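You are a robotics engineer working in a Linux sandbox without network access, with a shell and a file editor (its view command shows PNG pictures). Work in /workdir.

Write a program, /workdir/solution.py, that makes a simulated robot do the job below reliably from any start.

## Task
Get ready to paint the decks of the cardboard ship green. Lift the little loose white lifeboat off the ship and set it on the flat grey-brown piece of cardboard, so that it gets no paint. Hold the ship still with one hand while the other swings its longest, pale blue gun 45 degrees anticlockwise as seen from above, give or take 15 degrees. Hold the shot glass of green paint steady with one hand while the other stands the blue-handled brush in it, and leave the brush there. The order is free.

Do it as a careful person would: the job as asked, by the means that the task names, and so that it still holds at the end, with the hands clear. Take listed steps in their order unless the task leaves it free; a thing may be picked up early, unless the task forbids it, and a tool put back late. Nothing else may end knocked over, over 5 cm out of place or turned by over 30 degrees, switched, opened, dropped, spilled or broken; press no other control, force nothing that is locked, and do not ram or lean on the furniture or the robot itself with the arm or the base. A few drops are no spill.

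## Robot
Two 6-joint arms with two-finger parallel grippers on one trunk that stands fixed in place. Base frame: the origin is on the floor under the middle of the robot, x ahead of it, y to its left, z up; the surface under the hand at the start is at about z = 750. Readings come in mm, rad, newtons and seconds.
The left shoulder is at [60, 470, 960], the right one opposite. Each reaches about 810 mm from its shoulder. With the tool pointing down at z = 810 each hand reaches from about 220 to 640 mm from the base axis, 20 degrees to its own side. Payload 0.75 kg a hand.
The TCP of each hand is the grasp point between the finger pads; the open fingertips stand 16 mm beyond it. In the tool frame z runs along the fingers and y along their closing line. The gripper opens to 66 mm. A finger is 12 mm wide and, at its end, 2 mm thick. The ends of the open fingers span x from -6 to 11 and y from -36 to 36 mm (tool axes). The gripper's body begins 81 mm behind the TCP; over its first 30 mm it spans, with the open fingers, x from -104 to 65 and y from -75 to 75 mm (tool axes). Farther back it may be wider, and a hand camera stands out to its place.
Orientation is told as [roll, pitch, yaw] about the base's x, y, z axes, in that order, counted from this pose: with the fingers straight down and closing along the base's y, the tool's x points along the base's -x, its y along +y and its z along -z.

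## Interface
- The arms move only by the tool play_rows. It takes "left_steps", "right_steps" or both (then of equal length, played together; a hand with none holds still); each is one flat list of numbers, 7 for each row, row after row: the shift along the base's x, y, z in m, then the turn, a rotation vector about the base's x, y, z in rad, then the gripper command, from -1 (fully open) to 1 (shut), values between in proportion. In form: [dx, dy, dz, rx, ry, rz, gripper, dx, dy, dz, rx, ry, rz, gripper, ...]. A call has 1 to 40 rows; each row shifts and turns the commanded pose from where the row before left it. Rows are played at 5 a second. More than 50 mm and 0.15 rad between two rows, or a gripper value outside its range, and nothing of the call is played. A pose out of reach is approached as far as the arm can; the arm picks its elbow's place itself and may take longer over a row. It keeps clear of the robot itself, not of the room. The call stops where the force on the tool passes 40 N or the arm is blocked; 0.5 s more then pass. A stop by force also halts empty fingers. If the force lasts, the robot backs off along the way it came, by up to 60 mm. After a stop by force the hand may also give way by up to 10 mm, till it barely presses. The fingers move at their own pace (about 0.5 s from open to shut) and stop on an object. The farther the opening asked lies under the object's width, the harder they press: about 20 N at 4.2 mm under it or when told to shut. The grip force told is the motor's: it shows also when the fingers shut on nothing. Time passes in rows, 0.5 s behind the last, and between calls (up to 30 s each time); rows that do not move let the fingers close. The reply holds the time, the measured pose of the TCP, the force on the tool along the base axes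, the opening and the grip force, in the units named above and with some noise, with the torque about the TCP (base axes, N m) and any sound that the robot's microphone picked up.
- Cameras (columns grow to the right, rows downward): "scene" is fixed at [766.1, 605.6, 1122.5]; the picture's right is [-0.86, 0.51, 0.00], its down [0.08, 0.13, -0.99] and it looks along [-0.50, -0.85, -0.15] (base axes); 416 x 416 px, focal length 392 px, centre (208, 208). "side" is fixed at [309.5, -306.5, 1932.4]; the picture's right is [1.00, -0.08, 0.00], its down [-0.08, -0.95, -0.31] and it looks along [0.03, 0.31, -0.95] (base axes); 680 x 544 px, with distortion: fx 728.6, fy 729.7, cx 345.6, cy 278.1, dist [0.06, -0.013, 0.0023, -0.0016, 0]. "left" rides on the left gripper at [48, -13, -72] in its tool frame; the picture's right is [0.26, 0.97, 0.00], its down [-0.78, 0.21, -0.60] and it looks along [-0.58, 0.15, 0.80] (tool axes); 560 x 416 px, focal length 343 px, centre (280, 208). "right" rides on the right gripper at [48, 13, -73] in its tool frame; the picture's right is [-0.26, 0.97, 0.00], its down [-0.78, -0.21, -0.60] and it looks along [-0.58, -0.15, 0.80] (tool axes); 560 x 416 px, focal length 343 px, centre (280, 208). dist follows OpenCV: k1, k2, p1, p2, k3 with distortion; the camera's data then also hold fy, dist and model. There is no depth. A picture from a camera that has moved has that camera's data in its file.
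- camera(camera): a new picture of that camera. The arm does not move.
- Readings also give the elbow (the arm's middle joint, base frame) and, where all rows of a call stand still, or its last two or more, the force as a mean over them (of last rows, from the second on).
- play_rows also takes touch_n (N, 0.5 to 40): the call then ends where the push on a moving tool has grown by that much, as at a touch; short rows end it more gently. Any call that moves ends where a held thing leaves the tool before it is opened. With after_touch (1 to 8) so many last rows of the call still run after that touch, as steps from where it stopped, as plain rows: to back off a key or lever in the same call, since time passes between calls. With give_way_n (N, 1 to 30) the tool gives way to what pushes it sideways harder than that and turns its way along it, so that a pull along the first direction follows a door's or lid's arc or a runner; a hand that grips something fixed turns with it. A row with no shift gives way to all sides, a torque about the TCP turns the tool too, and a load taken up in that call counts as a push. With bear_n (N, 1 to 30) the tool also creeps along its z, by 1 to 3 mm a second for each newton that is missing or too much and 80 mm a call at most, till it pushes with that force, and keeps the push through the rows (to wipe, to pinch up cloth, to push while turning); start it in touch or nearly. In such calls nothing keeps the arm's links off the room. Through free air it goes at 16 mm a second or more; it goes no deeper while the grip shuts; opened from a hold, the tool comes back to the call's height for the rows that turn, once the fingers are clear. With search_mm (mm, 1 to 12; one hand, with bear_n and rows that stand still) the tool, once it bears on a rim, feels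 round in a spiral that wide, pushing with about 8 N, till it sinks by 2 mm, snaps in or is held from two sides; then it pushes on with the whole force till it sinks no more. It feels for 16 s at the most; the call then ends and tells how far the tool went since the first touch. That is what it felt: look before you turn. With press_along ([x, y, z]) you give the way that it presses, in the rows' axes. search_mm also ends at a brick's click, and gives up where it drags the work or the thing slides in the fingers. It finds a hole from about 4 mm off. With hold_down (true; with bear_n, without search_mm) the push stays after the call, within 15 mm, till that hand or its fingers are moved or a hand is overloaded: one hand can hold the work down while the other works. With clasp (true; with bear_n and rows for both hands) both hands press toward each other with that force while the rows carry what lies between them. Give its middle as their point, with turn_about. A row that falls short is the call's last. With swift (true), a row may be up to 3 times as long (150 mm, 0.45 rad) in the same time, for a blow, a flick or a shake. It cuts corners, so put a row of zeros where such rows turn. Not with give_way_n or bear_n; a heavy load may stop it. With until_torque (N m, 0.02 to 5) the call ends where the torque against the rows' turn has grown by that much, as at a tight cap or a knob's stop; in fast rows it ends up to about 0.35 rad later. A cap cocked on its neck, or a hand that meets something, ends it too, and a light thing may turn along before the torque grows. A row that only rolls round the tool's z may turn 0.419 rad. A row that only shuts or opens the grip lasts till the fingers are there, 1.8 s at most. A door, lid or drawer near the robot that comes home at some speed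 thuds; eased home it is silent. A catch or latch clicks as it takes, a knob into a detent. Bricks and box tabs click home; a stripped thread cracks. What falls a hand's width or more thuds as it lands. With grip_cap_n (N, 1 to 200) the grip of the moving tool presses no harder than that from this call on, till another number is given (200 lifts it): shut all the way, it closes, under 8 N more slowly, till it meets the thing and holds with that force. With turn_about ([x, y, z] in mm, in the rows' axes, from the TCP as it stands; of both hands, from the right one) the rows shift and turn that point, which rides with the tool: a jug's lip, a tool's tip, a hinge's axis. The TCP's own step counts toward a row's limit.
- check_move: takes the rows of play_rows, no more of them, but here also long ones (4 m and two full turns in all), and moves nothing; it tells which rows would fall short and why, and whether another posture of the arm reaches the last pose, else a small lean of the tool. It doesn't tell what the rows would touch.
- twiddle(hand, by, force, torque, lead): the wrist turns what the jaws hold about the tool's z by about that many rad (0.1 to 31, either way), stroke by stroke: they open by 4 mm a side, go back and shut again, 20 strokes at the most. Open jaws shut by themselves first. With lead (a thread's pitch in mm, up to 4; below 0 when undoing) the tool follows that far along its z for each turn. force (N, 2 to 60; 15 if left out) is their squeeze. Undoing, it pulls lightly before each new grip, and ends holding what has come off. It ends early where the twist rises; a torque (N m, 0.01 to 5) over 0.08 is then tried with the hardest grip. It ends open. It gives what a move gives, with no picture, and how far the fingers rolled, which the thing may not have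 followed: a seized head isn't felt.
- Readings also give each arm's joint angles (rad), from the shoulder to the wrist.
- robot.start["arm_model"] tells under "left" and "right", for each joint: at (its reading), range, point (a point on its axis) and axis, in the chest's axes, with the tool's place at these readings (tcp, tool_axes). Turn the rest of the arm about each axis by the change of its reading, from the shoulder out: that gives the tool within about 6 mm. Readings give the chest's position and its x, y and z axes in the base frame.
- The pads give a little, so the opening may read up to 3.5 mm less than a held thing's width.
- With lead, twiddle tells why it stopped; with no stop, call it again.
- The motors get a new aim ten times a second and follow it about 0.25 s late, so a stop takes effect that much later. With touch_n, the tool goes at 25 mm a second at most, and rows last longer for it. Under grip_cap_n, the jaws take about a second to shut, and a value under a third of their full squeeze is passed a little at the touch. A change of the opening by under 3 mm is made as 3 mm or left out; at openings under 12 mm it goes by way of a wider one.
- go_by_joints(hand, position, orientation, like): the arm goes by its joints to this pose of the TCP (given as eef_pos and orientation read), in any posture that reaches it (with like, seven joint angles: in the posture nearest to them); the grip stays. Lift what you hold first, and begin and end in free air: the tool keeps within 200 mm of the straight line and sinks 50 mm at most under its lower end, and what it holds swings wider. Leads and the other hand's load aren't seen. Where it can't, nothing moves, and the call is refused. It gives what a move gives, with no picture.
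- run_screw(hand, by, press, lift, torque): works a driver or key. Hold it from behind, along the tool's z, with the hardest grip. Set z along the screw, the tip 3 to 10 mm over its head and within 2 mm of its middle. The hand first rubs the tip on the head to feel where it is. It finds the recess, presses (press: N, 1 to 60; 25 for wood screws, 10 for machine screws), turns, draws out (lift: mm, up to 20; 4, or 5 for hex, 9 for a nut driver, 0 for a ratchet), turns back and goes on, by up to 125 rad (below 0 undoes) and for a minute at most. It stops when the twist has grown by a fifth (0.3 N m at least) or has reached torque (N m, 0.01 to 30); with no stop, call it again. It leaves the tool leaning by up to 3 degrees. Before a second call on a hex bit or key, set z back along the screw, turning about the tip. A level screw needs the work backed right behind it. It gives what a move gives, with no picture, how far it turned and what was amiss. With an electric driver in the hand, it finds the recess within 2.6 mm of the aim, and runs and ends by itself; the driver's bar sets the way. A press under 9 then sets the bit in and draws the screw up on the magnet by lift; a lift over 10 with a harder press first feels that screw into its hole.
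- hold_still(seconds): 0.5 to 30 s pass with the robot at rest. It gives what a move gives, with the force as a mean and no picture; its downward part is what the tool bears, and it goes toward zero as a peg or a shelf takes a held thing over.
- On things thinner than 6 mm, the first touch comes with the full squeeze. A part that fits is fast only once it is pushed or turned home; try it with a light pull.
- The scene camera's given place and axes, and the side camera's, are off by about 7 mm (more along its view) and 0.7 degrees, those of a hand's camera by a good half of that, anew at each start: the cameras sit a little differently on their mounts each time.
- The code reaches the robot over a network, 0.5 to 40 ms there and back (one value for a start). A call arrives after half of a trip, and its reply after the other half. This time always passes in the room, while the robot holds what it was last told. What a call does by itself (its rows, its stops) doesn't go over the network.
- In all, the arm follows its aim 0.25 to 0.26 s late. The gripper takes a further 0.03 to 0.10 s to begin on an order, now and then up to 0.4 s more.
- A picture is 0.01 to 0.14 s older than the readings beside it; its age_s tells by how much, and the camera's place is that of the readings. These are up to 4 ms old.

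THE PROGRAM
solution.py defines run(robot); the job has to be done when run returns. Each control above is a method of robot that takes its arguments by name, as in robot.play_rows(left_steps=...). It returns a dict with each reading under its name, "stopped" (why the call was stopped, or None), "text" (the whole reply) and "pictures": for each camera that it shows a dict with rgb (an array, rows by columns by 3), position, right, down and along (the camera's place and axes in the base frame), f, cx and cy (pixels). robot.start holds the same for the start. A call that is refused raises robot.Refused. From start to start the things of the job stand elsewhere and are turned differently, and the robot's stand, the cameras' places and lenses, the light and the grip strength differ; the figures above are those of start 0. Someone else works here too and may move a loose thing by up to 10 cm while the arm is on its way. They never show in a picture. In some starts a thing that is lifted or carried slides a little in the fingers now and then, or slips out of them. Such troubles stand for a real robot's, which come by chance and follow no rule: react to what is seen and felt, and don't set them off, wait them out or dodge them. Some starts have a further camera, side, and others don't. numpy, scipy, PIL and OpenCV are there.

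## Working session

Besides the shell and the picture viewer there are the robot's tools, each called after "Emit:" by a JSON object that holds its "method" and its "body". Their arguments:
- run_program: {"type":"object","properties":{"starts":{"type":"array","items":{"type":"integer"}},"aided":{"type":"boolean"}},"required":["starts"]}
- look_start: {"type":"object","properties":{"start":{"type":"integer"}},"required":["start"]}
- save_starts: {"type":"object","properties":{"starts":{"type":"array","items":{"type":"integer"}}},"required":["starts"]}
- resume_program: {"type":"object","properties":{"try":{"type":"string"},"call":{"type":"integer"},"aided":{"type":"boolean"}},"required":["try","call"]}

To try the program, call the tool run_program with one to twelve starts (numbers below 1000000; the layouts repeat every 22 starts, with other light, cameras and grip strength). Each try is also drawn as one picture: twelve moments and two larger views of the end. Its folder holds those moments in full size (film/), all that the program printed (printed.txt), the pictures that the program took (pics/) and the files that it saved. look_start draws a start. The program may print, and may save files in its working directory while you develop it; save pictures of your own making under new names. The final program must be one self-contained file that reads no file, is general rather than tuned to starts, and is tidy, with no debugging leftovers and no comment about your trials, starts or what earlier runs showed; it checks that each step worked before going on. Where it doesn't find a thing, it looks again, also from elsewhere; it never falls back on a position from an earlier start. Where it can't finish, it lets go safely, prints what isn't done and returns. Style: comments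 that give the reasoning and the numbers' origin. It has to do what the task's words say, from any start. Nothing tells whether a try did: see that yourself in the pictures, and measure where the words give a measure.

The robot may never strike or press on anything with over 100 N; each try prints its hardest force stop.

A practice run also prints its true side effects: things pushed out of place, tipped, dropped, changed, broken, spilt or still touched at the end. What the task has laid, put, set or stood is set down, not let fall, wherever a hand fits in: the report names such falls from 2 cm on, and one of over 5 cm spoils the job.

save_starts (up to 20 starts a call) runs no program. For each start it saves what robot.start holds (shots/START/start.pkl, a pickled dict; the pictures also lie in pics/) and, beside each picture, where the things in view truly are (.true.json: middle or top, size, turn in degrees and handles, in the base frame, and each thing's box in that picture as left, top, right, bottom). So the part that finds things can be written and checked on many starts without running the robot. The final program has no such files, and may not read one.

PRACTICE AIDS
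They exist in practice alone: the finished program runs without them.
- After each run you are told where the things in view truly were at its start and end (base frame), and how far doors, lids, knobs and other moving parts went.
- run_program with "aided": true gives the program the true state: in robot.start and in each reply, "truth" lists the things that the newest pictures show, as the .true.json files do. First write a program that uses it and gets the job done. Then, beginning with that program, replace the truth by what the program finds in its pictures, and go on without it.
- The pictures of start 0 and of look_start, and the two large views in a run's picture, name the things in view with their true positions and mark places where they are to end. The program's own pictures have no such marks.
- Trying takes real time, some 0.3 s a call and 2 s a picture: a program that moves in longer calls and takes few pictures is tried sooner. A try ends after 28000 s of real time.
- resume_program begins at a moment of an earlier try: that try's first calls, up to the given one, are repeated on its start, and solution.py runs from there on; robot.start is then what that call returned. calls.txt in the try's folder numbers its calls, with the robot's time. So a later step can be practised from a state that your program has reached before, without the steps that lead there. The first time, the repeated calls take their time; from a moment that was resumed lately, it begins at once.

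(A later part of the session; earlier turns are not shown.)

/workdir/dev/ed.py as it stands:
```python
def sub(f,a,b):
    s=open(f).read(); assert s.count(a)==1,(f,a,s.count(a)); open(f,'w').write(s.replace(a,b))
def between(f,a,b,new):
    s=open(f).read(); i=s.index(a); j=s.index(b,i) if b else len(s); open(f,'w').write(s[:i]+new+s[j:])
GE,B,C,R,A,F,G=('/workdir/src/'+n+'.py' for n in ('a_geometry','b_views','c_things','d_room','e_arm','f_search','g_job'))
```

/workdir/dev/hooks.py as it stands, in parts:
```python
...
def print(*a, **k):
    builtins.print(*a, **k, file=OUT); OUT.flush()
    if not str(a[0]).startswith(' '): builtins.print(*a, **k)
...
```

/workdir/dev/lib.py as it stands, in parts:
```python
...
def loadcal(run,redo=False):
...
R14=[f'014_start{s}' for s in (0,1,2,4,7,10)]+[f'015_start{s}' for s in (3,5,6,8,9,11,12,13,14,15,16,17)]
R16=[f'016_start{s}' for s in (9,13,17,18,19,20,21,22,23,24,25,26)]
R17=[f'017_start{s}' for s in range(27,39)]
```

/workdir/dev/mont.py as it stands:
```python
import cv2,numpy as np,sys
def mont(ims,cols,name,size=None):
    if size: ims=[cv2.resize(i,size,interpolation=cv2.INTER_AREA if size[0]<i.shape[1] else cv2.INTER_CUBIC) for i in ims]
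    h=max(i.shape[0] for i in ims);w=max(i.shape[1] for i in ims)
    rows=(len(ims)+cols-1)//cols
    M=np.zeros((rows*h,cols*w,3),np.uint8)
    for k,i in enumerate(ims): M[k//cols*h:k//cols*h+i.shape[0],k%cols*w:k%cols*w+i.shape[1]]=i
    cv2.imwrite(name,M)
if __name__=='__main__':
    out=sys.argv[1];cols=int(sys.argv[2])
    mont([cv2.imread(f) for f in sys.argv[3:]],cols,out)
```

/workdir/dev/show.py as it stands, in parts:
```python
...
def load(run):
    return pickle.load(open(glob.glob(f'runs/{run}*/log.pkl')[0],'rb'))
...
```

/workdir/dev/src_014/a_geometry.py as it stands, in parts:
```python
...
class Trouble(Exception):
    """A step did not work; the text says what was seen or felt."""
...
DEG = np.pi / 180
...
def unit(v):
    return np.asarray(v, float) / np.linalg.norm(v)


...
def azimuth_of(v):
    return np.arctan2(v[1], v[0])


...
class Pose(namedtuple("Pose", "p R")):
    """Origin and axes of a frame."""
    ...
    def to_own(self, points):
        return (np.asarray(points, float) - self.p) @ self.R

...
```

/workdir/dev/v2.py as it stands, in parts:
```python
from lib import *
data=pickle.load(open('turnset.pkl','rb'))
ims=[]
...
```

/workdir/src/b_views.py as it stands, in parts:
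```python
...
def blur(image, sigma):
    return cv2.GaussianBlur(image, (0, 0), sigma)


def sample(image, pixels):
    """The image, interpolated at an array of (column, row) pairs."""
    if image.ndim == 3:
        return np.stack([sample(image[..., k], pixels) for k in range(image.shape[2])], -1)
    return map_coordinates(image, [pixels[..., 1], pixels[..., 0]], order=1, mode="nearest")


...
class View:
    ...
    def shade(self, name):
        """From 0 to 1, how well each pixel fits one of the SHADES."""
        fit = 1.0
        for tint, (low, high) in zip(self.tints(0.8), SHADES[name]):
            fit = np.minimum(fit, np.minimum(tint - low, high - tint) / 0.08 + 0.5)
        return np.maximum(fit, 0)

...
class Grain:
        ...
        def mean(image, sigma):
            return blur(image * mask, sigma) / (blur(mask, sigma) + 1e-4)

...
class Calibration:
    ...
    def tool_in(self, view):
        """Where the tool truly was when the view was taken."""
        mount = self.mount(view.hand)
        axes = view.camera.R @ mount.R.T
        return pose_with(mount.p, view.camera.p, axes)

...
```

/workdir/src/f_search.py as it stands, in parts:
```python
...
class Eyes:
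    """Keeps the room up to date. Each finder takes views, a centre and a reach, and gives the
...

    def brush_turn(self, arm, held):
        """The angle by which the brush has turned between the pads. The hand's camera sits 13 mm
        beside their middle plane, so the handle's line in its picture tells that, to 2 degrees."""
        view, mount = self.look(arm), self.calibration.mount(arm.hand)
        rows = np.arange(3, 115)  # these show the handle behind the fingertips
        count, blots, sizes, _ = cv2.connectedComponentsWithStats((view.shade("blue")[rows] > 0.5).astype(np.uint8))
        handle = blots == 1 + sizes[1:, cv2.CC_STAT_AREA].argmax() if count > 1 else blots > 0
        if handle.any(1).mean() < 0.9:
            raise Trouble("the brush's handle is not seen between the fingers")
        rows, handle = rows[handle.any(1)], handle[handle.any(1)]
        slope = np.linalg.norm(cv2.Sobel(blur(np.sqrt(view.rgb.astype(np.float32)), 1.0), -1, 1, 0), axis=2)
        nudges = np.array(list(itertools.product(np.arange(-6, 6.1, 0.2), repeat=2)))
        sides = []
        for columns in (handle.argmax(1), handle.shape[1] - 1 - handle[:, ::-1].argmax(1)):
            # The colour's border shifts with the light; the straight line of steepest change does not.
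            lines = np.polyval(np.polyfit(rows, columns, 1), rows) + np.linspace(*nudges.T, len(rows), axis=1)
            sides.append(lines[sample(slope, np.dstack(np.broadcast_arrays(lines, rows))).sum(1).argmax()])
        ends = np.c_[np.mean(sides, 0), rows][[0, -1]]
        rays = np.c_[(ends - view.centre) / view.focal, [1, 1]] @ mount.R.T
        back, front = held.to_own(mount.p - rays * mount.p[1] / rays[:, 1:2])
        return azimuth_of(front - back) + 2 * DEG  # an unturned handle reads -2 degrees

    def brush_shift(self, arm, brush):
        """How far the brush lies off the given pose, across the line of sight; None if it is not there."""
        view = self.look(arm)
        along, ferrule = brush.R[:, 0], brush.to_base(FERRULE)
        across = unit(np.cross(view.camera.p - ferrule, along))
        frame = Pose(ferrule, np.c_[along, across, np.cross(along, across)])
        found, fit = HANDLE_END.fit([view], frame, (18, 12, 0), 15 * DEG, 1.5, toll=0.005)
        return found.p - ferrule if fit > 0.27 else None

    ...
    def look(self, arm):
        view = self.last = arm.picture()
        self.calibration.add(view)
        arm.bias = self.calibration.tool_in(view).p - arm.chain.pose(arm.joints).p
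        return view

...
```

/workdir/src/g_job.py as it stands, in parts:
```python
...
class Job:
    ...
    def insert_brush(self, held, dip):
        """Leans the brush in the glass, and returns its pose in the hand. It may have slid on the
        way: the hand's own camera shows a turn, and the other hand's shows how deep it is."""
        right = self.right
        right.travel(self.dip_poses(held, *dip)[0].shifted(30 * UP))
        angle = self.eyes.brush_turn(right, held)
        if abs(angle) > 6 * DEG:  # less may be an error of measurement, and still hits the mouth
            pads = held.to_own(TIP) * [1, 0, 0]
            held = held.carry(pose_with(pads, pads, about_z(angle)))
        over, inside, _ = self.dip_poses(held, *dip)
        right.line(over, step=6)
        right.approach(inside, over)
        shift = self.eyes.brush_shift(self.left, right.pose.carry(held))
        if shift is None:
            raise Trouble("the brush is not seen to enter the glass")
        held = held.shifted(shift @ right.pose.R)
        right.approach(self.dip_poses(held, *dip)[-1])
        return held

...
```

View /workdir/view/a.png

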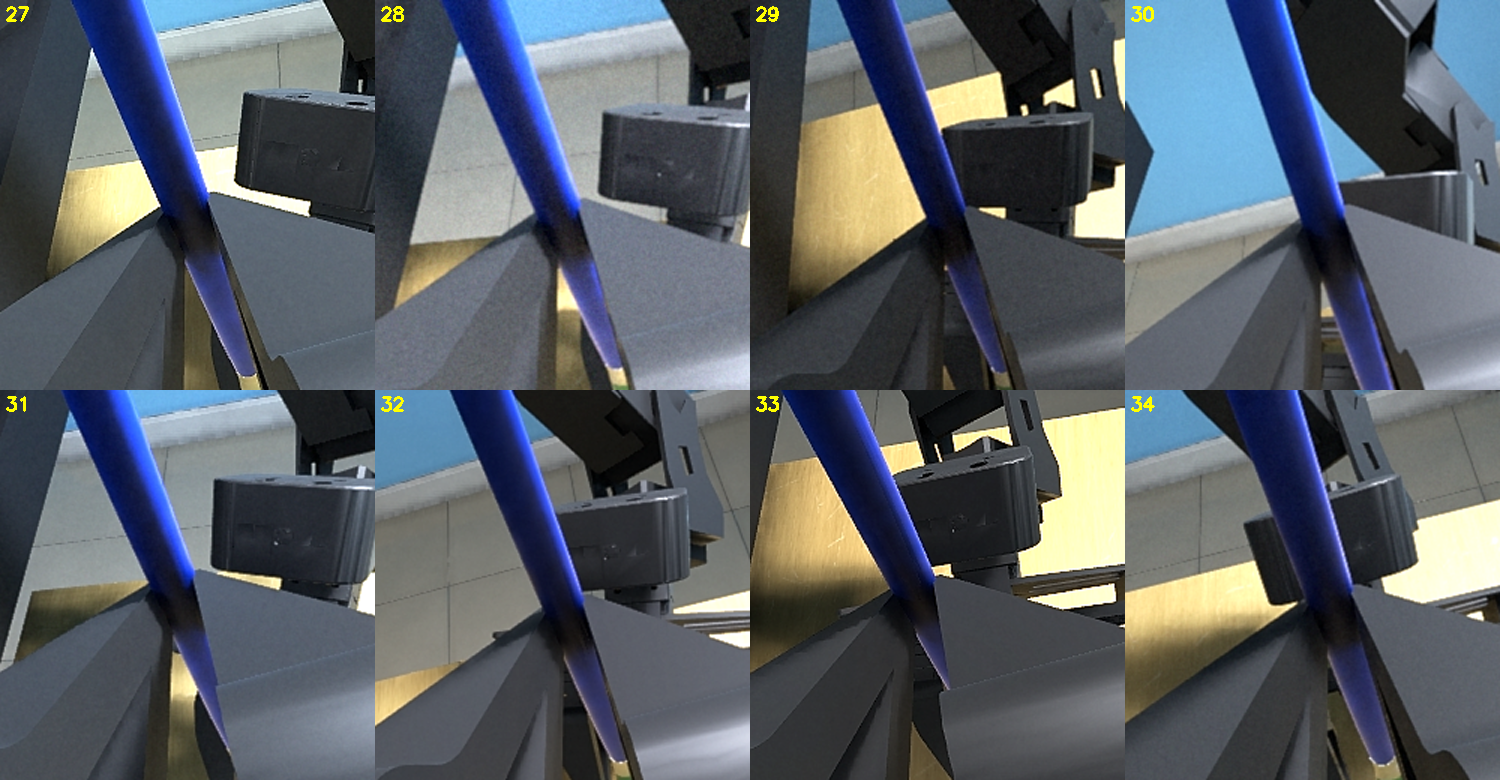

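```bash
cd /workdir/dev; cat > v3.py <<'E'
from lib import *
data=pickle.load(open('turnset.pkl','rb'))
def edges(d):
    log=np.log(d['rgb'].astype(np.float32)+6)-d['wood']
    lg=blur(log,0.8); gb=lg[...,1]-lg[...,2]
    rows=np.arange(3,115)
    count, blots, sizes, _ = cv2.connectedComponentsWithStats((gb[rows]<-0.9).astype(np.uint8))
    handle = blots == 1 + sizes[1:, cv2.CC_STAT_AREA].argmax()
    rows, handle = rows[handle.any(1)], handle[handle.any(1)]
    slope = np.linalg.norm(cv2.Sobel(blur(np.sqrt(d['rgb'].astype(np.float32)), 1.0), -1, 1, 0), axis=2)
    nudges = np.array(list(itertools.product(np.arange(-6, 6.1, 0.2), repeat=2)))
    sides=[]
    for columns in (handle.argmax(1), handle.shape[1] - 1 - handle[:, ::-1].argmax(1)):
        lines = np.polyval(np.polyfit(rows, columns, 1), rows) + np.linspace(*nudges.T, len(rows), axis=1)
        sides.append(lines[sample(slope, np.dstack(np.broadcast_arrays(lines, rows))).sum(1).argmax()])
    return rows,sides
res={}
for d in data:
    m=Pose(*d['mount'])
    try: rows,sides=edges(d)
    except Exception: continue
    N=[]
    for s in sides:
        ends=np.c_[s,rows][[0,-1]]
        rays=np.c_[(ends-[279.5,207.5])/d['f'],[1,1]]@m.R.T
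        n=unit(np.cross(*rays)); N.append(n*np.sign(n[1]))
    # axis direction = intersection of tangent planes
    ax=unit(np.cross(*N)); ax*=-np.sign(ax[0])
    a_full=np.arctan2(ax[2],-ax[0])/DEG; out=np.arcsin(ax[1])/DEG
    # per edge: direction within y=0
    per=[np.arctan2(n[0],n[2])/DEG for n in N]
    mid=unit(N[0]+N[1]); 
    per=[(np.arctan(n[0]/n[2])/DEG) for n in N+[mid]]
    res.setdefault(d['run'],[]).append([a_full,out,*per])
    d['m']=m.p
for r,x in res.items():
    x=np.array(x); print(r[4:], ' | '.join(' '.join(f'{a:5.1f}' for a in col) for col in x.T), [d['m'][1].round(1) for d in data if d['run']==r and 'm' in d][0])
A=np.array([x[-1] for x in res.values()]); print(np.median(A,0),A.std(0)); print(np.corrcoef(A.T))
E
python v3.py
```

```text
start0   9.4  10.0  16.9   6.5 |   2.7   2.4   0.6   3.3 |  19.9  19.7  19.2  19.8 |  26.5  26.1  21.1  27.9 |  22.5  22.2  19.9  22.9 13.3
start1  16.1  13.0   7.3   3.7 |   2.0   2.5   4.1   5.4 |  22.3  20.8  20.0  20.8 |  26.1  25.2  27.2  29.0 |  23.8  22.6  22.9  24.2 15.6
start2  17.1   8.8  12.2  14.9 |   1.3   3.1   1.9   1.2 |  21.7  19.8  18.9  19.3 |  24.3  25.8  23.1  22.0 |  22.7  22.2  20.6  20.3 15.2
start4  12.7  10.5  10.9  10.1 |   2.0   2.4   2.2   2.6 |  21.1  20.8  20.0  21.1 |  27.8  29.0  28.3  30.6 |  23.5  23.8  22.9  24.5 11.1
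start7  10.1  11.3  17.8   5.8 |   3.1   2.9   1.2   4.4 |  21.4  21.8  22.0  22.0 |  27.9  27.7  24.8  30.1 |  24.0  24.1  23.1  25.3 14.1
start10   8.3   9.0   4.6  13.5 |   3.5   3.6   5.0   2.6 |  19.9  20.9  21.2  21.8 |  25.2  26.4  28.7  25.6 |  22.0  23.2  24.3  23.4 17.0
start3   5.6  10.3   9.5   5.6 |   3.5   2.6   2.8   3.7 |  19.8  20.8  20.9  20.9 |  29.0  28.0  29.3  31.2 |  23.3  23.5  24.0  24.8 12.3
start5   7.3   9.1  10.2   6.4 |   3.5   3.0   2.6   3.4 |  21.7  21.7  21.0  20.7 |  30.7  30.1  28.3  29.9 |  25.2  24.9  23.8  24.3 11.2
start6  14.9  13.2   9.5   6.4 |   1.6   1.8   2.6   3.5 |  21.1  20.4  19.9  20.2 |  25.9  26.2  28.3  30.5 |  22.8  22.5  22.9  24.0 11.9
start8  10.0   8.3   4.0 -12.5 |   2.7   3.0   4.2   7.6 |  21.2  20.7  21.4  21.1 |  27.8  28.1  31.5  37.0 |  23.8  23.6  25.4  27.9 13.5
start9  10.7   9.2   2.9  -0.9 |   2.4   2.8   4.3   5.1 |  19.6  19.7  19.4  19.1 |  24.9  26.0  28.9  29.9 |  21.7  22.2  23.2  23.5 14.5
start11  13.2  11.6   9.2  10.2 |   1.5   2.0   2.7   2.7 |  19.4  19.9  20.4  21.2 |  24.2  26.5  29.4  30.0 |  21.1  22.3  23.7  24.4 11.9
start12   9.1   9.8  -2.3   9.3 |   2.3   2.9   5.0   3.3 |  18.3  20.8  17.4  21.7 |  23.8  27.6  29.8  29.7 |  20.4  23.4  22.3  24.8 13.4
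start13  15.0  12.9   7.5  22.2 |   1.0   1.3   2.0  -0.7 |  19.5  19.1  17.3  19.0 |  24.8  26.4  29.3  13.6 |  21.2  21.4  21.1  17.5 9.3
start14  10.6  10.3   9.0   5.9 |   2.7   2.8   2.9   3.7 |  20.5  20.8  19.8  19.7 |  27.0  27.8  27.5  29.2 |  23.0  23.5  22.7  23.3 13.1
start15   3.8   6.7   6.1  -5.9 |   3.2   3.0   3.0   5.9 |  17.9  19.5  19.0  19.9 |  26.4  27.8  27.9  33.9 |  21.3  22.7  22.4  25.6 12.5
start16  16.9   9.5   3.6  14.6 |   1.0   2.7   4.3   1.4 |  20.6  19.4  19.5  19.7 |  22.9  25.3  28.9  23.2 |  21.5  21.7  23.2  21.0 14.6
start17   6.0  11.1  13.4  -5.4 |   2.6   1.7   1.1   4.7 |  19.1  19.9  19.2  19.9 |  31.9  29.1  25.9  38.8 |  23.5  22.9  21.3  27.1 9.7
start9   0.3 |   5.4 |  20.9 |  31.7 |  25.3 14.4
start13  12.7 |   1.8 |  20.7 |  30.4 |  23.7 9.2
start17  -5.7 |   4.9 |  20.1 |  40.1 |  27.7 9.5
start18  -8.9 |   6.8 |  19.1 |  34.6 |  25.5 13.2
start19  13.7 |   1.9 |  20.6 |  25.3 |  22.4 13.4
start20   7.4 |   3.3 |  20.2 |  28.7 |  23.5 13.2
start21   2.8 |   3.7 |  19.1 |  31.5 |  23.7 11.2
start22 -11.0 |   6.7 |  19.0 |  37.6 |  26.5 11.4
start23  10.9 |   2.4 |  21.4 |  30.2 |  24.6 11.3
start24  -3.7 |   6.9 |  19.7 |  30.2 |  24.2 16.4
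start25  -5.3 |   6.0 |  20.2 |  33.6 |  25.7 13.4
start26   7.3 |   4.0 |  20.9 |  29.1 |  24.1 14.4
start27   8.3 |   2.6 |  19.7 |  30.1 |  23.3 10.1
start28  -5.6 |   5.8 |  19.1 |  34.2 |  25.1 12.2
start29 -14.4 |   7.5 |  21.8 |  39.6 |  29.3 11.6
start30  13.9 |  -1.6 |   4.8 |  -7.0 |   1.1 10.4
start31   7.4 |   3.6 |  21.0 |  29.8 |  24.4 13.5
start32   9.7 |   2.5 |  20.5 |  28.7 |  23.5 12.0
start33  20.0 |   3.0 |  29.0 |  34.2 |  31.0 15.0
start34  25.4 |   0.6 |  28.4 |  33.4 |  29.8 8.1
start35  -3.6 |   7.2 |  21.1 |  33.6 |  26.3 14.3
start36   4.9 |   4.2 |  20.1 |  28.2 |  23.4 15.8
start37  -8.1 |   6.3 |  20.9 |  37.8 |  27.8 11.9
start38   6.9 |   3.9 |  21.0 |  28.3 |  23.9 16.0
[ 6.38  3.67 20.53 30.16 24.34] [9.32 2.11 3.12 7.5  4.32]
[[ 1.   -0.91  0.15 -0.57 -0.35]
 [-0.91  1.    0.2   0.73  0.61]
 [ 0.15  0.2   1.    0.67  0.86]
 [-0.57  0.73  0.67  1.    0.95]
 [-0.35  0.61  0.86  0.95  1.  ]]
```

```bash
cd /workdir; python dev/sm.py 016; python dev/sm.py 015; python dev/sm.py 017; cat runs/016_start13/dev.txt | head -40
```

```text
9 | n25 lift g1 s0 tilt2 tip[11.0] | 15.1 | 15.1 | turn 1.6 | miss r -1. 0.1 -2.5 | shift f0.45 [ 1.5 -0.3 -4.1] | shift f0.47 [ 1.6  0.6 -5.1]
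13 | n31 lift g0 s0 tilt2 tip[12.0] | 15.1 | 15.1 | 17:gun f0.29 s0.36 f0.23 f0.22 f0.25 NONE | 19:gun f0.20 s0.38 f0.16 f0.21 f0.23 NONE | 21:gun f0.20 s0.39 f0.16 f0.23 f0.24 NONE | turn 1.0 | miss r -0.3 -0.1 -2.4 | shift f0.40 [-0.7  0.1 -1.1] | shift f0.46 [ 2.7 -0.2 -3.8]
17 | n26 lift g1 s0 tilt2 tip[9.0] | 13:lifeboat moved 29,-6 | 15.0 | 15.0 | miss l -1.5 -1.2 -0.8 | turn 4.5 | shift f0.48 [ 0. -0. -3.] | shift f0.46 [ 2.1  0.3 -3.5]
18 | n26 lift g1 s2 tilt16 tip[13.0] | 13:lifeboat moved 30,3 | 15.2 | 14.4 | turn 2.4 | shift f0.48 [-0.4  0.  -4.5] | shift f0.52 [ 1.7  0.1 -4.2]
19 | n26 lift g1 s0 tilt2 tip[11.0] | 13:lifeboat moved 30,5 | 15.0 | 15.0 | turn -1.0 | miss r 0.6 -1.4 -3.4 | shift f0.55 [ 0.  -0.  -1.9] | miss r 1.5 -0.1 1.4 | shift f0.51 [ 0.5  0.9 -6.1]
20 | n26 lift g1 s0 tilt3 tip[11.0] | 13:lifeboat moved 31,1 | 15.1 | 15.1 | turn 0.5 | shift f0.53 [-1.1 -0.  -7.1] | shift f0.52 [ 2.1  0.  -4.9]
21 | n25 lift g0 s0 tilt2 tip[15.0] | 15.4 | 15.2 | turn 0.5 | shift f0.31 [ 0.   0.  -4.5] | shift f0.41 [ 2.2  0.4 -4.4]
22 | n25 lift g1 s2 tilt2 tip[7.0] | miss r -1.1 1.1 -2.7 | 15.4 | 15.2 | turn 3.5 | shift f0.45 [ 1.1  0.  -1.1] | shift f0.49 [-0.4  0.3 -2.7]
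23 | n26 lift g1 s0 tilt2 tip[11.0] | 13:lifeboat moved 29,7 | miss r -1.6 0.2 -1.5 | 15.1 | 15.1 | turn 1.3 | shift f0.50 [-0.7 -0.  -3. ] | shift f0.50 [ 2.3  0.  -4.7]
24 | n26 lift g1 s0 tilt2 tip[11.0] | 15.1 | 15.1 | 20:brush moved 20,-72 | turn 1.1 | shift f0.52 [-1.8 -0.2 -2.7] | shift f0.48 [ 1.9  0.4 -4.9]
25 | n25 lift g1 s1 tilt2 tip[10.0] | 15.1 | 15.1 | turn 2.6 | shift f0.48 [ 0.7 -0.1 -3.4] | shift f0.48 [ 1.6  0.7 -5.1]
26 | n26 lift g1 s0 tilt2 tip[14.0] | 15.4 | 15.0 | 19:brush s0.52 f0.17 NONE | turn 1.0 | shift f0.43 [ 1.1  0.3 -3. ] | shift f0.50 [ 1.3 -0.1 -5.4]
3 | n37 lift g3 s0 tilt3 tip[8.0] | 15.1 | 15.1 | miss r 0.9 1.3 1.3 | miss l -0.6 -0.4 -4. | Trouble: the left arm was stopped (stopped in row 1 (left hand): the force on the tool passed its limit at 40  | miss r -0.3 0.5 3.
5 | n37 lift g0 s0 tilt2 tip[5.0] | 15.2 | 15.2 | 17:ship f0.40 s0.32 f0.09 NONE | 23:brush moved 83,-17 | miss r 0.3 -0.6 -2.2
6 | n34 lift g0 s0 tilt2 tip[9.0] | 15.1 | 15.1
8 | n34 lift g6 s0 tilt3 tip[9.0] | 15.1 | 15.1 | miss r 1.6 1.5 2.1 | miss r -0.3 -0.7 -2.5 | miss r -0.5 1.2 3.
9 | n57 lift g0 s6 tilt6 tip[5.0] | 15.1 | 14:panel moved 14,17 | 15.1 | 16:panel moved 7,-29 | Trouble: the lifeboat is not seen to lie within the cardboard's edges | 15.1 | 19:panel moved 14,20 | 15.1 | 21:panel moved -5,30 | Trouble: the lifeboat is not seen to lie within the cardboard's edges | 15.1 | 24:panel moved 12,18 | 25:panel moved 5,45 | 26:panel s0.21 s-0.00 NONE | 15.1 | 27:panel moved -68,25 | Trouble: the lifeboat is not seen to lie within the cardboard's edges | 29:lifeboat f0.30 s0.79 f0.30 NONE | 31:lifeboat f0.00 s0.76 f0.25 NONE | 33:lifeboat f0.00 s0.76 f0.25 NONE | 35:lifeboat f0.33 s0.81 f0.32 NONE | 37:lifeboat f0.00 s0.82 f0.25 NONE | Trouble: the lifeboat is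 never where it was seen before | Not done: the lifeboat is not on the cardboard.
11 | n34 lift g0 s0 tilt2 tip[7.0] | 15.0 | 15.0
12 | n34 lift g6 s0 tilt2 tip[9.0] | 15.2 | 15.2
13 | n81 lift g0 s0 tilt17 tip[9.0] | 13:lifeboat moved -12,23 | 14:lifeboat moved -19,-36 | 15:lifeboat moved -5,36 | 16:lifeboat moved 1,-36 | 17:lifeboat moved -5,36 | Trouble: the lifeboat is never where it was seen before | 18:lifeboat moved 65,-18 | 15.1 | 14.6 | 23:ship f0.38 s0.33 f0.09 NONE | 25:ship f0.35 s0.32 f0.08 NONE | 27:ship f0.35 s0.32 f0.08 NONE | 29:ship f0.35 s0.32 f0.07 NONE | 31:ship f0.34 s0.32 f0.06 NONE | Trouble: the ship is never where it was seen before | 34:ship f0.35 s0.32 f0.07 NONE | 36:ship f0.37 s0.32 f0.08 NONE | 38:ship f0.36 s0.33 f0.07 NONE | 40:ship f0.40 s0.33 f0.08 NONE | 42:ship f0.36 s0.32 f0.08 NONE | Trouble: the ship is never where it was seen before | 45:ship f0.36 s0.33 f0.07 NONE | 47:ship f0.34 s0.32 f0.06 NONE | 49:ship f0.34 s0.32 f0.06 NONE | 51:ship f0.38 s0.33 f0.09 NONE | 53:ship f0.36 s0.32 f0.08 NONE | Trouble: the ship is never where it was seen before | 56:ship f0.35 s0.32 f0.07 NONE | 59:gun f0.33 s0.36 f0.23 f0.22 f0.22 NONE | 61:gun f0.18 s0.38 f0.16 f0.20 f0.21 NONE | 63:gun f0.15 s0.38 f0.16 f0.20 f0.20 NONE
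14 | n51 lift g0 s0 tilt2 tip[8.0] | 15.2 | 15.2 | 15:lifeboat moved 242,41 | Trouble: the lifeboat is not seen to lie within the cardboard's edges | 16:lifeboat f0.29 f0.00 s0.62 f0.22 NONE | 17:lifeboat f0.23 f0.00 s0.62 f0.19 NONE | 17:lifeboat f0.25 f0.00 s0.58 f-0.72 NONE | 18:lifeboat f0.28 f0.00 s0.62 f0.26 NONE | 18:lifeboat f0.13 f0.00 s0.51 f-0.64 NONE | 26:ship f0.40 s0.32 f0.09 NONE | 28:ship f0.37 s0.33 f0.11 NONE | 30:ship f0.41 s0.33 f0.12 NONE | 32:ship f0.42 s0.32 f0.10 NONE
15 | n36 lift g0 s0 tilt2 tip[7.0] | 14.8 | 14.8 | miss l -0.2 -1.8 -1. | 22:brush moved 89,8 | miss r 2. -0.4 1.9
16 | n37 lift g0 s0 tilt2 tip[10.0] | 15.1 | 15.1 | 21:brush s0.29 f0.08 NONE | 22:brush s0.43 f0.79 f0.00 NONE | 23:brush moved 65,59
17 | n84 lift g0 s0 tilt72 tip[5.0] | 13:lifeboat moved 28,-11 | 15.0 | Trouble: the right arm was stopped (stopped in row 6 (right hand): the held thing left the tool; the commanded | 15:lifeboat moved 12,4 | 16:lifeboat f0.25 f0.00 s0.75 f-0.36 NONE | 17:lifeboat f0.32 f0.00 s0.68 f-0.43 NONE | 19:lifeboat f0.32 f0.00 s0.75 f-0.51 NONE | 20:lifeboat f0.30 f0.00 s0.74 f-0.39 NONE | 22:lifeboat f0.29 f0.00 s0.74 f-0.45 NONE | 23:lifeboat f0.32 f0.00 s0.69 f-0.39 NONE | 25:lifeboat f0.24 f0.00 s0.73 f-0.49 NONE | 26:lifeboat f0.31 f0.00 s0.68 f-0.40 NONE | 28:lifeboat f0.17 f0.00 s0.71 f-0.44 NONE | 29:lifeboat f0.30 f0.00 s0.76 f-0.50 NONE | Trouble: the lifeboat is never where it was seen before | 31:lifeboat f0.33 f0.00 s0.67 f-0.40 NONE | 33:lifeboat f0.29 f0.00 s0.72 f-0.59 NONE | 34:lifeboat f0.31 f0.00 s0.65 f-0.30 NONE | 36:lifeboat f0.29 f0.00 s0.74 f-0.40 NONE | 37:lifeboat f0.31 f0.00 s0.79 f-0.49 NONE | 39:lifeboat f0.21 f0.00 s0.73 f-0.47 NONE | 40:lifeboat f0.31 f0.00 s0.73 f-0.44 NONE | 41:lifeboat f0.32 f0.00 s0.75 f-0.53 NONE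 | 41:lifeboat f0.27 f0.00 s0.54 f-0.63 NONE | 42:lifeboat f0.30 f0.00 s0.72 f-0.29 NONE | 42:lifeboat f0.10 f0.00 s0.75 f-0.53 NONE | 48:lifeboat f0.10 f0.09 s0.45 f-0.61 NONE | Trouble: the lifeboat is not to be seen | 49:lifeboat f0.28 f0.00 s0.82 f-0.42 NONE | 51:lifeboat f0.33 f0.00 s0.75 f-0.52 NONE | 52:lifeboat f0.33 f0.00 s0.68 f-0.43 NONE | 54:lifeboat f0.22 f0.00 s0.73 f-0.53 NONE | 55:lifeboat f0.32 f0.00 s0.71 f-0.42 NONE | 57:lifeboat f0.24 f0.00 s0.72 f-0.50 NONE | 58:lifeboat f0.32 f0.00 s0.70 f-0.44 NONE | 60:lifeboat f0.32 f0.00 s0.73 f-0.53 NONE | 61:lifeboat f0.31 f0.00 s0.68 f-0.60 NONE | 63:lifeboat f0.32 f0.00 s0.72 f-0.52 NONE | 64:lifeboat f0.31 f0.00 s0.72 f-0.39 NONE | Trouble: the lifeboat is never where it was seen before | miss r 0.5 2. 1. | miss r -0.5 -1.3 -4.3 | miss r -2. -3.9 -3.5 | Not done: the lifeboat is not on the cardboard.
27 | n26 lift g0 s0 tilt17 tip[10.0] | 13:lifeboat moved 26,-14 | 15.1 | 14.6 | turn 0.3 | shift f0.47 [ 0.8 -0.2 -3.4] | shift f0.46 [ 2.4  0.3 -4.3]
28 | n25 lift g1 s0 tilt5 tip[16.0] | 15.1 | 15.1 | turn 2.2 | shift f0.37 [ 0.4 -0.1 -6.1] | miss r 1.7 -0.5 1.5 | shift f0.46 [ 2.2  0.7 -6.1]
29 | n26 lift g1 s1 tilt6 tip[13.0] | 13:lifeboat moved 26,-15 | 14.8 | 14.8 | turn 6.3 | shift f0.48 [  0.1   0.  -12.4] | shift f0.53 [ 1.9  0.2 -5.5]
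30 | n26 lift g1 s0 tilt2 tip[6.0] | 15.1 | 15.1 | 20:brush moved -46,30 | turn -6.8 | shift f0.34 [ 3.1 -0.5  2.2] | miss r 2.6 -1.7 1.1 | shift f0.47 [ 2.5  0.1 -5.9]
31 | n27 lift g1 s0 tilt20 tip[14.0] | 13:lifeboat moved 26,-13 | 15.0 | 14.4 | turn 1.4 | shift f0.37 [ 1.4 -0.3 -9. ] | shift f0.46 [ 3.1  0.4 -5.5]
32 | n25 lift g1 s0 tilt8 tip[9.0] | 15.3 | 15.0 | turn 0.5 | miss r 0.3 0.3 -2.6 | shift f0.56 [-0.7  0.  -1.9] | shift f0.51 [ 2.2  0.  -4.5]
33 | n25 lift g1 s0 tilt6 tip[11.0] | 15.2 | 15.0 | turn 0.5 | shift f0.46 [ 0.7  0.2 -2.4] | shift f0.49 [ 2.8  0.5 -5. ]
34 | n25 lift g1 s0 tilt2 tip[15.0] | 15.0 | 15.0 | miss l 1.8 -1.3 0.4 | turn 6.7 | shift f0.47 [ 0.   0.  -5.6] | shift f0.49 [ 2.7 -0.  -7.9]
35 | n26 lift g1 s1 tilt16 tip[9.0] | 13:lifeboat moved 27,1 | 15.0 | 14.6 | turn 3.5 | shift f0.48 [-0.8  0.   0.7] | shift f0.53 [ 2.3 -0.1 -3.2]
36 | n25 lift g0 s0 tilt2 tip[9.0] | 15.1 | 15.1 | turn 0.4 | shift f0.46 [-0.7 -0.2 -1.9] | shift f0.51 [ 2.7  0.1 -3.7]
37 | n25 lift g1 s0 tilt2 tip[9.0] | 15.1 | 15.1 | turn 4.8 | shift f0.47 [ 0.  0. -3.] | shift f0.51 [ 1.   0.4 -3.7]
38 | n25 lift g1 s0 tilt2 tip[11.0] | 15.2 | 15.2 | turn 0.6 | shift f0.48 [ 1.1  0.2 -4.5] | shift f0.45 [ 0.5  0.3 -3.6]
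 12:ship f0.64 d[ 0.  -0.2] 0
 12:lifeboat f0.78 f0.66 f0.52 d[-1.2 -1.1] 7
 13:ship f0.61 d[0.5 0.7] -0
 13:lifeboat f0.73 f0.59 f0.39 d[0.9 0.6] -1
 approach right [-1.2 -0.3  0.4] bias [0.8 0.4 0.1]
 hold lifeboat 15.1
 hold lifeboat 15.1
 approach right [ 0.1  0.1 -0.4] bias [0.8 0.4 0.1]
 14:lifeboat f0.70 f0.85 f0.58 d[-0.5  2.6] 127
 14:panel s0.80 s0.80 d[ 0.6 -1.3] 0
 15:ship f0.64 d[-0.3 -0.2] -1
 16:ship f0.35 s0.32 f0.07 d[-0.5  2.2] 5
 approach right [ 0.4  0.3 -0.4] bias [0. 0. 0.]
 hold ship 23.1
 17:gun f0.29 s0.36 f0.23 f0.22 f0.25 NONE
 18:gun f0.29 s0.43 f0.23 f0.40 f0.40 d[-0.8  7.4] -8
 19:gun f0.20 s0.38 f0.16 f0.21 f0.23 NONE
 20:gun f0.27 s0.40 f0.23 f0.42 f0.42 d[0. 0.] 0
 21:gun f0.20 s0.39 f0.16 f0.23 f0.24 NONE
 22:gun f0.33 s0.42 f0.24 f0.89 f0.89 d[ 1.3 -6.6] 7
 23:gun f0.33 s0.36 f0.15 f0.83 f0.83 d[-0.4 -0.3] 1
 approach left [0.8 0.4 0.2] bias [ 0.5 -0.2  0.3]
 24:gun f0.51 s0.56 f0.25 f0.70 f0.70 d[0.6 0. ] -1
 25:brush s0.74 f0.69 f0.79 d[0.2 1. ] 0
 26:brush s0.56 f0.68 f0.73 d[5.1 0.5] -1
 approach right [-0.5  0.4  0. ] bias [ 0.1  0.2 -0.2]
 hold brush 6.5
 hold brush 6.5
 27:glass s0.92 f0.76 d[-1.   1.8] 0
 approach left [-0.3 -0.1 -0.5] bias [ 0.9  0.2 -0.2]
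 hold glass 38.7
 28:brush_turn 1.0
 approach right [-0.3 -0.1 -2.4] bias [ 0.4  0.5 -0.3]
 29:brush_shift f0.40 [-0.7  0.1 -1.1]
 approach right [-0.1  0.1  0.6] bias [ 0.4  0.5 -0.3]
 30:brush_shift f0.46 [ 2.7 -0.2 -3.8]
All three steps are done and checked.
```

```bash
cd /workdir; cat dev/tr.py; for r in 016_start18 017_start27 017_start31 017_start35 017_start32; do echo $r; python dev/tr.py $r lifeboat 14 16 | cut -c1-220; done
```

```text
import pickle,sys
D=pickle.load(open(f'/workdir/runs/{sys.argv[1]}/log.pkl','rb')); name=[n for n in ('lifeboat','flat paint brush','shot glass of paint','cardboard test panel','cardboard ship') if sys.argv[2] in n][0]
lo,hi=(int(a) for a in sys.argv[3:5]) if len(sys.argv)>3 else (0,999)
last=None
for k,t in enumerate(D['trace']):
    b=t['truth'].get(name)
    key=b and (b['centre'],b.get('yaw'),b.get('tilt'))
    if lo<=t['n']<=hi and (key and key!=last or t['stopped'] or t['sound']): print(k,t['n'],round(t['t']),t['hand'][0],t['gap'],key,b and b.get('foot_top_z'),(t['stopped'] or '')[:70],t['sound'] or '')
    last=key or last
016_start18
63 15 118 r 15.2 ([516.0, -138.0, 805.0], -93.0, 2) [799.0, 811.0]  
64 15 119 r 15.2 ([515.0, -151.0, 805.0], -93.0, 2) [800.0, 811.0]  
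65 15 121 r 15.2 ([514.0, -167.0, 809.0], -93.0, 1) [804.0, 815.0]  
66 15 122 r 15.2 ([511.0, -168.0, 820.0], -93.0, 2) [814.0, 826.0]  
67 15 125 r 14.4 ([426.0, -181.0, 826.0], -93.0, 16) [818.0, 833.0]  
68 15 126 r 14.4 ([421.0, -181.0, 777.0], -93.0, 15) [770.0, 785.0]  
69 15 128 r 14.4 ([346.0, -191.0, 780.0], -84.0, 16) [772.0, 788.0]  
70 15 130 r 14.4 ([282.0, -200.0, 778.0], -78.0, 16) [771.0, 786.0]  
71 15 131 r 14.4 ([279.0, -200.0, 769.0], -77.0, 16) [761.0, 777.0]  
72 15 132 r 14.4 ([279.0, -199.0, 763.0], -78.0, 16) [755.0, 770.0]  
73 15 133 r 14.4 ([279.0, -199.0, 759.0], -78.0, 15) [752.0, 767.0]  
74 15 134 r 14.8 ([279.0, -199.0, 759.0], -78.0, 16) [751.0, 766.0]  
75 15 135 r 14.4 ([281.0, -197.0, 758.0], -77.0, 16) [751.0, 765.0]  
76 15 136 r 27.7 ([282.0, -197.0, 757.0], -77.0, 0) [752.0, 762.0]  
017_start27
63 15 118 r 15.1 ([533.0, -89.0, 806.0], -94.0, 5) [800.0, 812.0]  
64 15 119 r 15.1 ([533.0, -102.0, 808.0], -94.0, 5) [801.0, 814.0]  
65 15 121 r 15.1 ([530.0, -120.0, 810.0], -94.0, 5) [804.0, 817.0]  
66 15 122 r 15.1 ([530.0, -120.0, 822.0], -94.0, 5) [816.0, 828.0]  
67 15 124 r 15.1 ([442.0, -128.0, 828.0], -94.0, 6) [822.0, 834.0]  
68 15 126 r 15.1 ([438.0, -128.0, 779.0], -94.0, 5) [772.0, 785.0]  
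69 15 128 r 15.1 ([356.0, -136.0, 780.0], -85.0, 5) [774.0, 787.0]  
70 15 130 r 14.6 ([273.0, -142.0, 782.0], -75.0, 17) [774.0, 789.0]  
71 15 131 r 14.6 ([272.0, -145.0, 769.0], -75.0, 17) [761.0, 777.0]  
72 15 132 r 14.6 ([271.0, -144.0, 764.0], -76.0, 16) [757.0, 772.0]  
73 15 133 r 14.6 ([271.0, -144.0, 760.0], -75.0, 16) [752.0, 768.0]  
74 15 134 r 14.6 ([270.0, -143.0, 759.0], -75.0, 16) [751.0, 766.0]  
75 15 136 r 27.6 ([272.0, -143.0, 757.0], -76.0, 0) [752.0, 762.0]  
017_start31
68 16 124 r 15.0 ([584.0, -90.0, 806.0], -90.0, 5) [799.0, 812.0]  
69 16 126 r 15.0 ([581.0, -104.0, 806.0], -90.0, 5) [799.0, 812.0]  
70 16 127 r 15.0 ([580.0, -121.0, 809.0], -90.0, 5) [803.0, 816.0]  
71 16 129 r 15.0 ([580.0, -121.0, 820.0], -90.0, 5) [814.0, 826.0]  
72 16 131 r 14.7 ([493.0, -133.0, 826.0], -90.0, 20) [818.0, 834.0]  
73 16 133 r 14.4 ([490.0, -133.0, 781.0], -90.0, 19) [773.0, 789.0]  
74 16 134 r 14.4 ([420.0, -89.0, 778.0], -80.0, 19) [770.0, 786.0]  
75 16 136 r 14.4 ([347.0, -46.0, 779.0], -70.0, 19) [771.0, 787.0]  
76 16 138 r 14.4 ([287.0, -11.0, 778.0], -62.0, 19) [769.0, 786.0]  
77 16 140 r 14.4 ([230.0, 28.0, 776.0], -54.0, 19) [768.0, 784.0]  
78 16 141 r 14.4 ([231.0, 30.0, 771.0], -54.0, 19) [763.0, 779.0]  
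79 16 142 r 14.4 ([230.0, 29.0, 763.0], -54.0, 19) [755.0, 771.0]  
80 16 143 r 14.4 ([230.0, 28.0, 759.0], -54.0, 19) [751.0, 767.0]  
82 16 145 r 14.4 ([231.0, 29.0, 759.0], -54.0, 19) [751.0, 766.0]  
83 16 147 r 27.5 ([232.0, 30.0, 757.0], -54.0, 0) [752.0, 762.0]  
017_start35
62 15 116 r 28.0 ([520.0, -141.0, 805.0], -96.0, 2) [799.0, 811.0]  
63 15 117 r 28.0 ([520.0, -141.0, 805.0], -95.0, 2) [799.0, 811.0]  
64 15 119 r 15.0 ([520.0, -141.0, 807.0], -98.0, 7) [800.0, 813.0]  
65 15 121 r 15.0 ([520.0, -155.0, 807.0], -99.0, 7) [801.0, 814.0]  
66 15 122 r 14.7 ([518.0, -172.0, 811.0], -98.0, 15) [803.0, 818.0]  
67 15 124 r 14.7 ([515.0, -173.0, 821.0], -97.0, 15) [814.0, 829.0]  
68 15 126 r 14.6 ([430.0, -157.0, 827.0], -96.0, 16) [819.0, 834.0]  
69 15 128 r 14.6 ([424.0, -160.0, 780.0], -97.0, 16) [773.0, 787.0]  
70 15 130 r 14.6 ([360.0, -90.0, 778.0], -84.0, 15) [771.0, 786.0]  
71 15 132 r 14.6 ([298.0, -17.0, 780.0], -72.0, 16) [772.0, 787.0]  
72 15 134 r 14.6 ([244.0, 45.0, 780.0], -62.0, 16) [773.0, 787.0]  
73 15 135 r 14.6 ([242.0, 45.0, 774.0], -61.0, 16) [767.0, 781.0]  
74 15 136 r 14.6 ([244.0, 45.0, 768.0], -61.0, 16) [761.0, 775.0]  
75 15 137 r 14.6 ([245.0, 45.0, 765.0], -61.0, 16) [758.0, 772.0]  
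76 15 138 r 14.6 ([243.0, 43.0, 759.0], -61.0, 16) [752.0, 767.0]  
77 15 139 r 14.6 ([243.0, 45.0, 761.0], -61.0, 16) [753.0, 768.0]  
78 15 140 r 28.5 ([244.0, 46.0, 757.0], -61.0, 0) [752.0, 762.0]  
017_start32
59 14 113 r 15.3 ([570.0, -168.0, 806.0], -89.0, 4) [800.0, 813.0]  
60 14 114 r 15.0 ([569.0, -168.0, 816.0], -89.0, 7) [809.0, 823.0]  
61 14 117 r 15.0 ([483.0, -190.0, 823.0], -89.0, 7) [816.0, 830.0]  
62 14 118 r 15.0 ([480.0, -189.0, 780.0], -89.0, 7) [773.0, 787.0]  
63 14 120 r 15.0 ([410.0, -150.0, 781.0], -79.0, 7) [774.0, 788.0]  
64 14 122 r 15.0 ([353.0, -120.0, 782.0], -70.0, 7) [775.0, 789.0]  
65 14 124 r 15.0 ([293.0, -87.0, 780.0], -61.0, 7) [773.0, 787.0]  
66 14 125 r 15.0 ([293.0, -87.0, 774.0], -61.0, 8) [767.0, 781.0]  
67 14 126 r 15.0 ([292.0, -87.0, 766.0], -61.0, 7) [759.0, 773.0]  
68 14 127 r 15.0 ([292.0, -88.0, 763.0], -61.0, 7) [756.0, 770.0]  
69 14 128 r 15.0 ([293.0, -87.0, 760.0], -61.0, 7) [754.0, 767.0]  
70 14 130 r 27.9 ([294.0, -87.0, 757.0], -61.0, 0) [752.0, 762.0]  
```

```bash
cd /workdir/dev; cat > e1.py <<'E'
from ed import *
between(F,'    def brush_turn(self, arm, held):','    def brush_shift(','''    def brush_turn(self, arm, held):
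        """The angle by which the brush has turned between the right hand's pads. That hand's camera
        sits 13 mm beside their middle plane, so the handle's line in its picture tells it, to 2 degrees."""
        view, mount = self.look(arm), self.calibration.mount(arm.hand)
        rows = np.arange(3, 115)  # these show the handle behind the fingertips
        count, blots, sizes, _ = cv2.connectedComponentsWithStats((view.shade("blue")[rows] > 0.5).astype(np.uint8))
        handle = blots == 1 + sizes[1:, cv2.CC_STAT_AREA].argmax() if count > 1 else blots > 0
        if handle.any(1).mean() < 0.9:
            raise Trouble("the brush's handle is not seen between the fingers")
        rows, handle = rows[handle.any(1)], handle[handle.any(1)]
        # The edge away from the camera tells the most. The colour's border there shifts with the
        # light; the straight line of steepest change near it does not.
        nudges = np.array(list(itertools.product(np.arange(-6, 6.1, 0.2), repeat=2)))
        lines = np.polyval(np.polyfit(rows, handle.argmax(1), 1), rows) + np.linspace(*nudges.T, len(rows), axis=1)
        slope = np.linalg.norm(cv2.Sobel(blur(np.sqrt(view.rgb.astype(np.float32)), 1.0), -1, 1, 0), axis=2)
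        edge = lines[sample(slope, np.dstack(np.broadcast_arrays(lines, rows))).sum(1).argmax()]
        rays = np.c_[(np.c_[edge, rows][[0, -1]] - view.centre) / view.focal, [1, 1]] @ mount.R.T
        back, front = held.to_own(mount.p - rays * mount.p[1] / rays[:, 1:2])
        return azimuth_of(front - back) + 4.5 * DEG  # the handle's taper takes that much off

''')
sub(G,'if abs(angle) > 6 * DEG:','if abs(angle) > 5 * DEG:')
E
python e1.py; cat > v4.py <<'E'
from u4 import *
for r in R16+R17+R14:
    cal,V,D=loadcal(r); L=D['log']
    idx=[k for k,v in enumerate(V) if v.hand=='right' and v.gap<9]
    kb=max(k for k in range(idx[0]) if V[k].hand=='right')
    # the grasp tilt is that of the last look before the grasp
    tool=cal.tool_in(V[kb]); tilt=np.arccos(-tool.R[2,2])
    along=np.array([-np.cos(tilt),0,np.sin(tilt)]); held=Pose(np.array([3.8,0,13.]),np.c_[along,np.cross([0,1,0],along),[0,1,0]])
    E=Eyes([],cal,{}); out=[]
    class a: hand='right'
    for k in idx:
        E.look=lambda arm: V[k]; out.append(round(E.brush_turn(a,held)/DEG,1))
    print(r[4:],round(tilt/DEG),*out,end=' | ')
E
python v4.py
```

```text
start9 25 0.3 | start13 25 0.2 | start17 25 -0.4 | start18 25 -1.1 | start19 25 0.3 | start20 25 -0.5 | start21 25 -1.4 | start22 25 -1.5 | start23 25 1.3 | start24 25 -0.5 | start25 25 -0.2 | start26 25 0.3 | start27 25 -0.7 | start28 25 -1.4 | start29 25 1.3 | start30 10 -0.5 | start31 25 0.4 | start32 25 0.1 | start33 32 1.9 | start34 25 8.2 | start35 25 0.2 | start36 25 -0.5 | start37 25 0.7 | start38 25 0.6 | start0 25 -0.4 -0.6 -1.1 -0.6 | start1 25 2.0 0.5 -0.3 0.5 | start2 25 1.3 -0.6 -1.4 -1.1 | start4 25 0.7 0.4 -0.4 0.7 | start7 25 0.8 1.1 1.4 1.3 | start10 25 -0.9 0.2 0.5 1.1 | start3 25 -0.5 0.5 0.7 0.6 | start5 25 1.5 1.4 0.8 0.5 |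 start6 25 0.7 0.0 -0.5 -0.2 | start8 25 0.6 0.1 0.8 0.5 | start9 25 -1.3 -1.2 -1.5 -1.9 | start11 25 -0.8 -0.3 0.2 1.1 | start12 25 -2.4 0.0 -3.3 1.0 | start13 25 -0.6 -1.0 -2.8 -1.1 | start14 25 0.4 0.6 -0.3 -0.4 | start15 25 -2.5 -1.0 -1.5 -0.6 | start16 25 0.1 -1.1 -1.0 -0.8 | start17 25 -1.5 -0.8 -1.5 -0.8 | 
```

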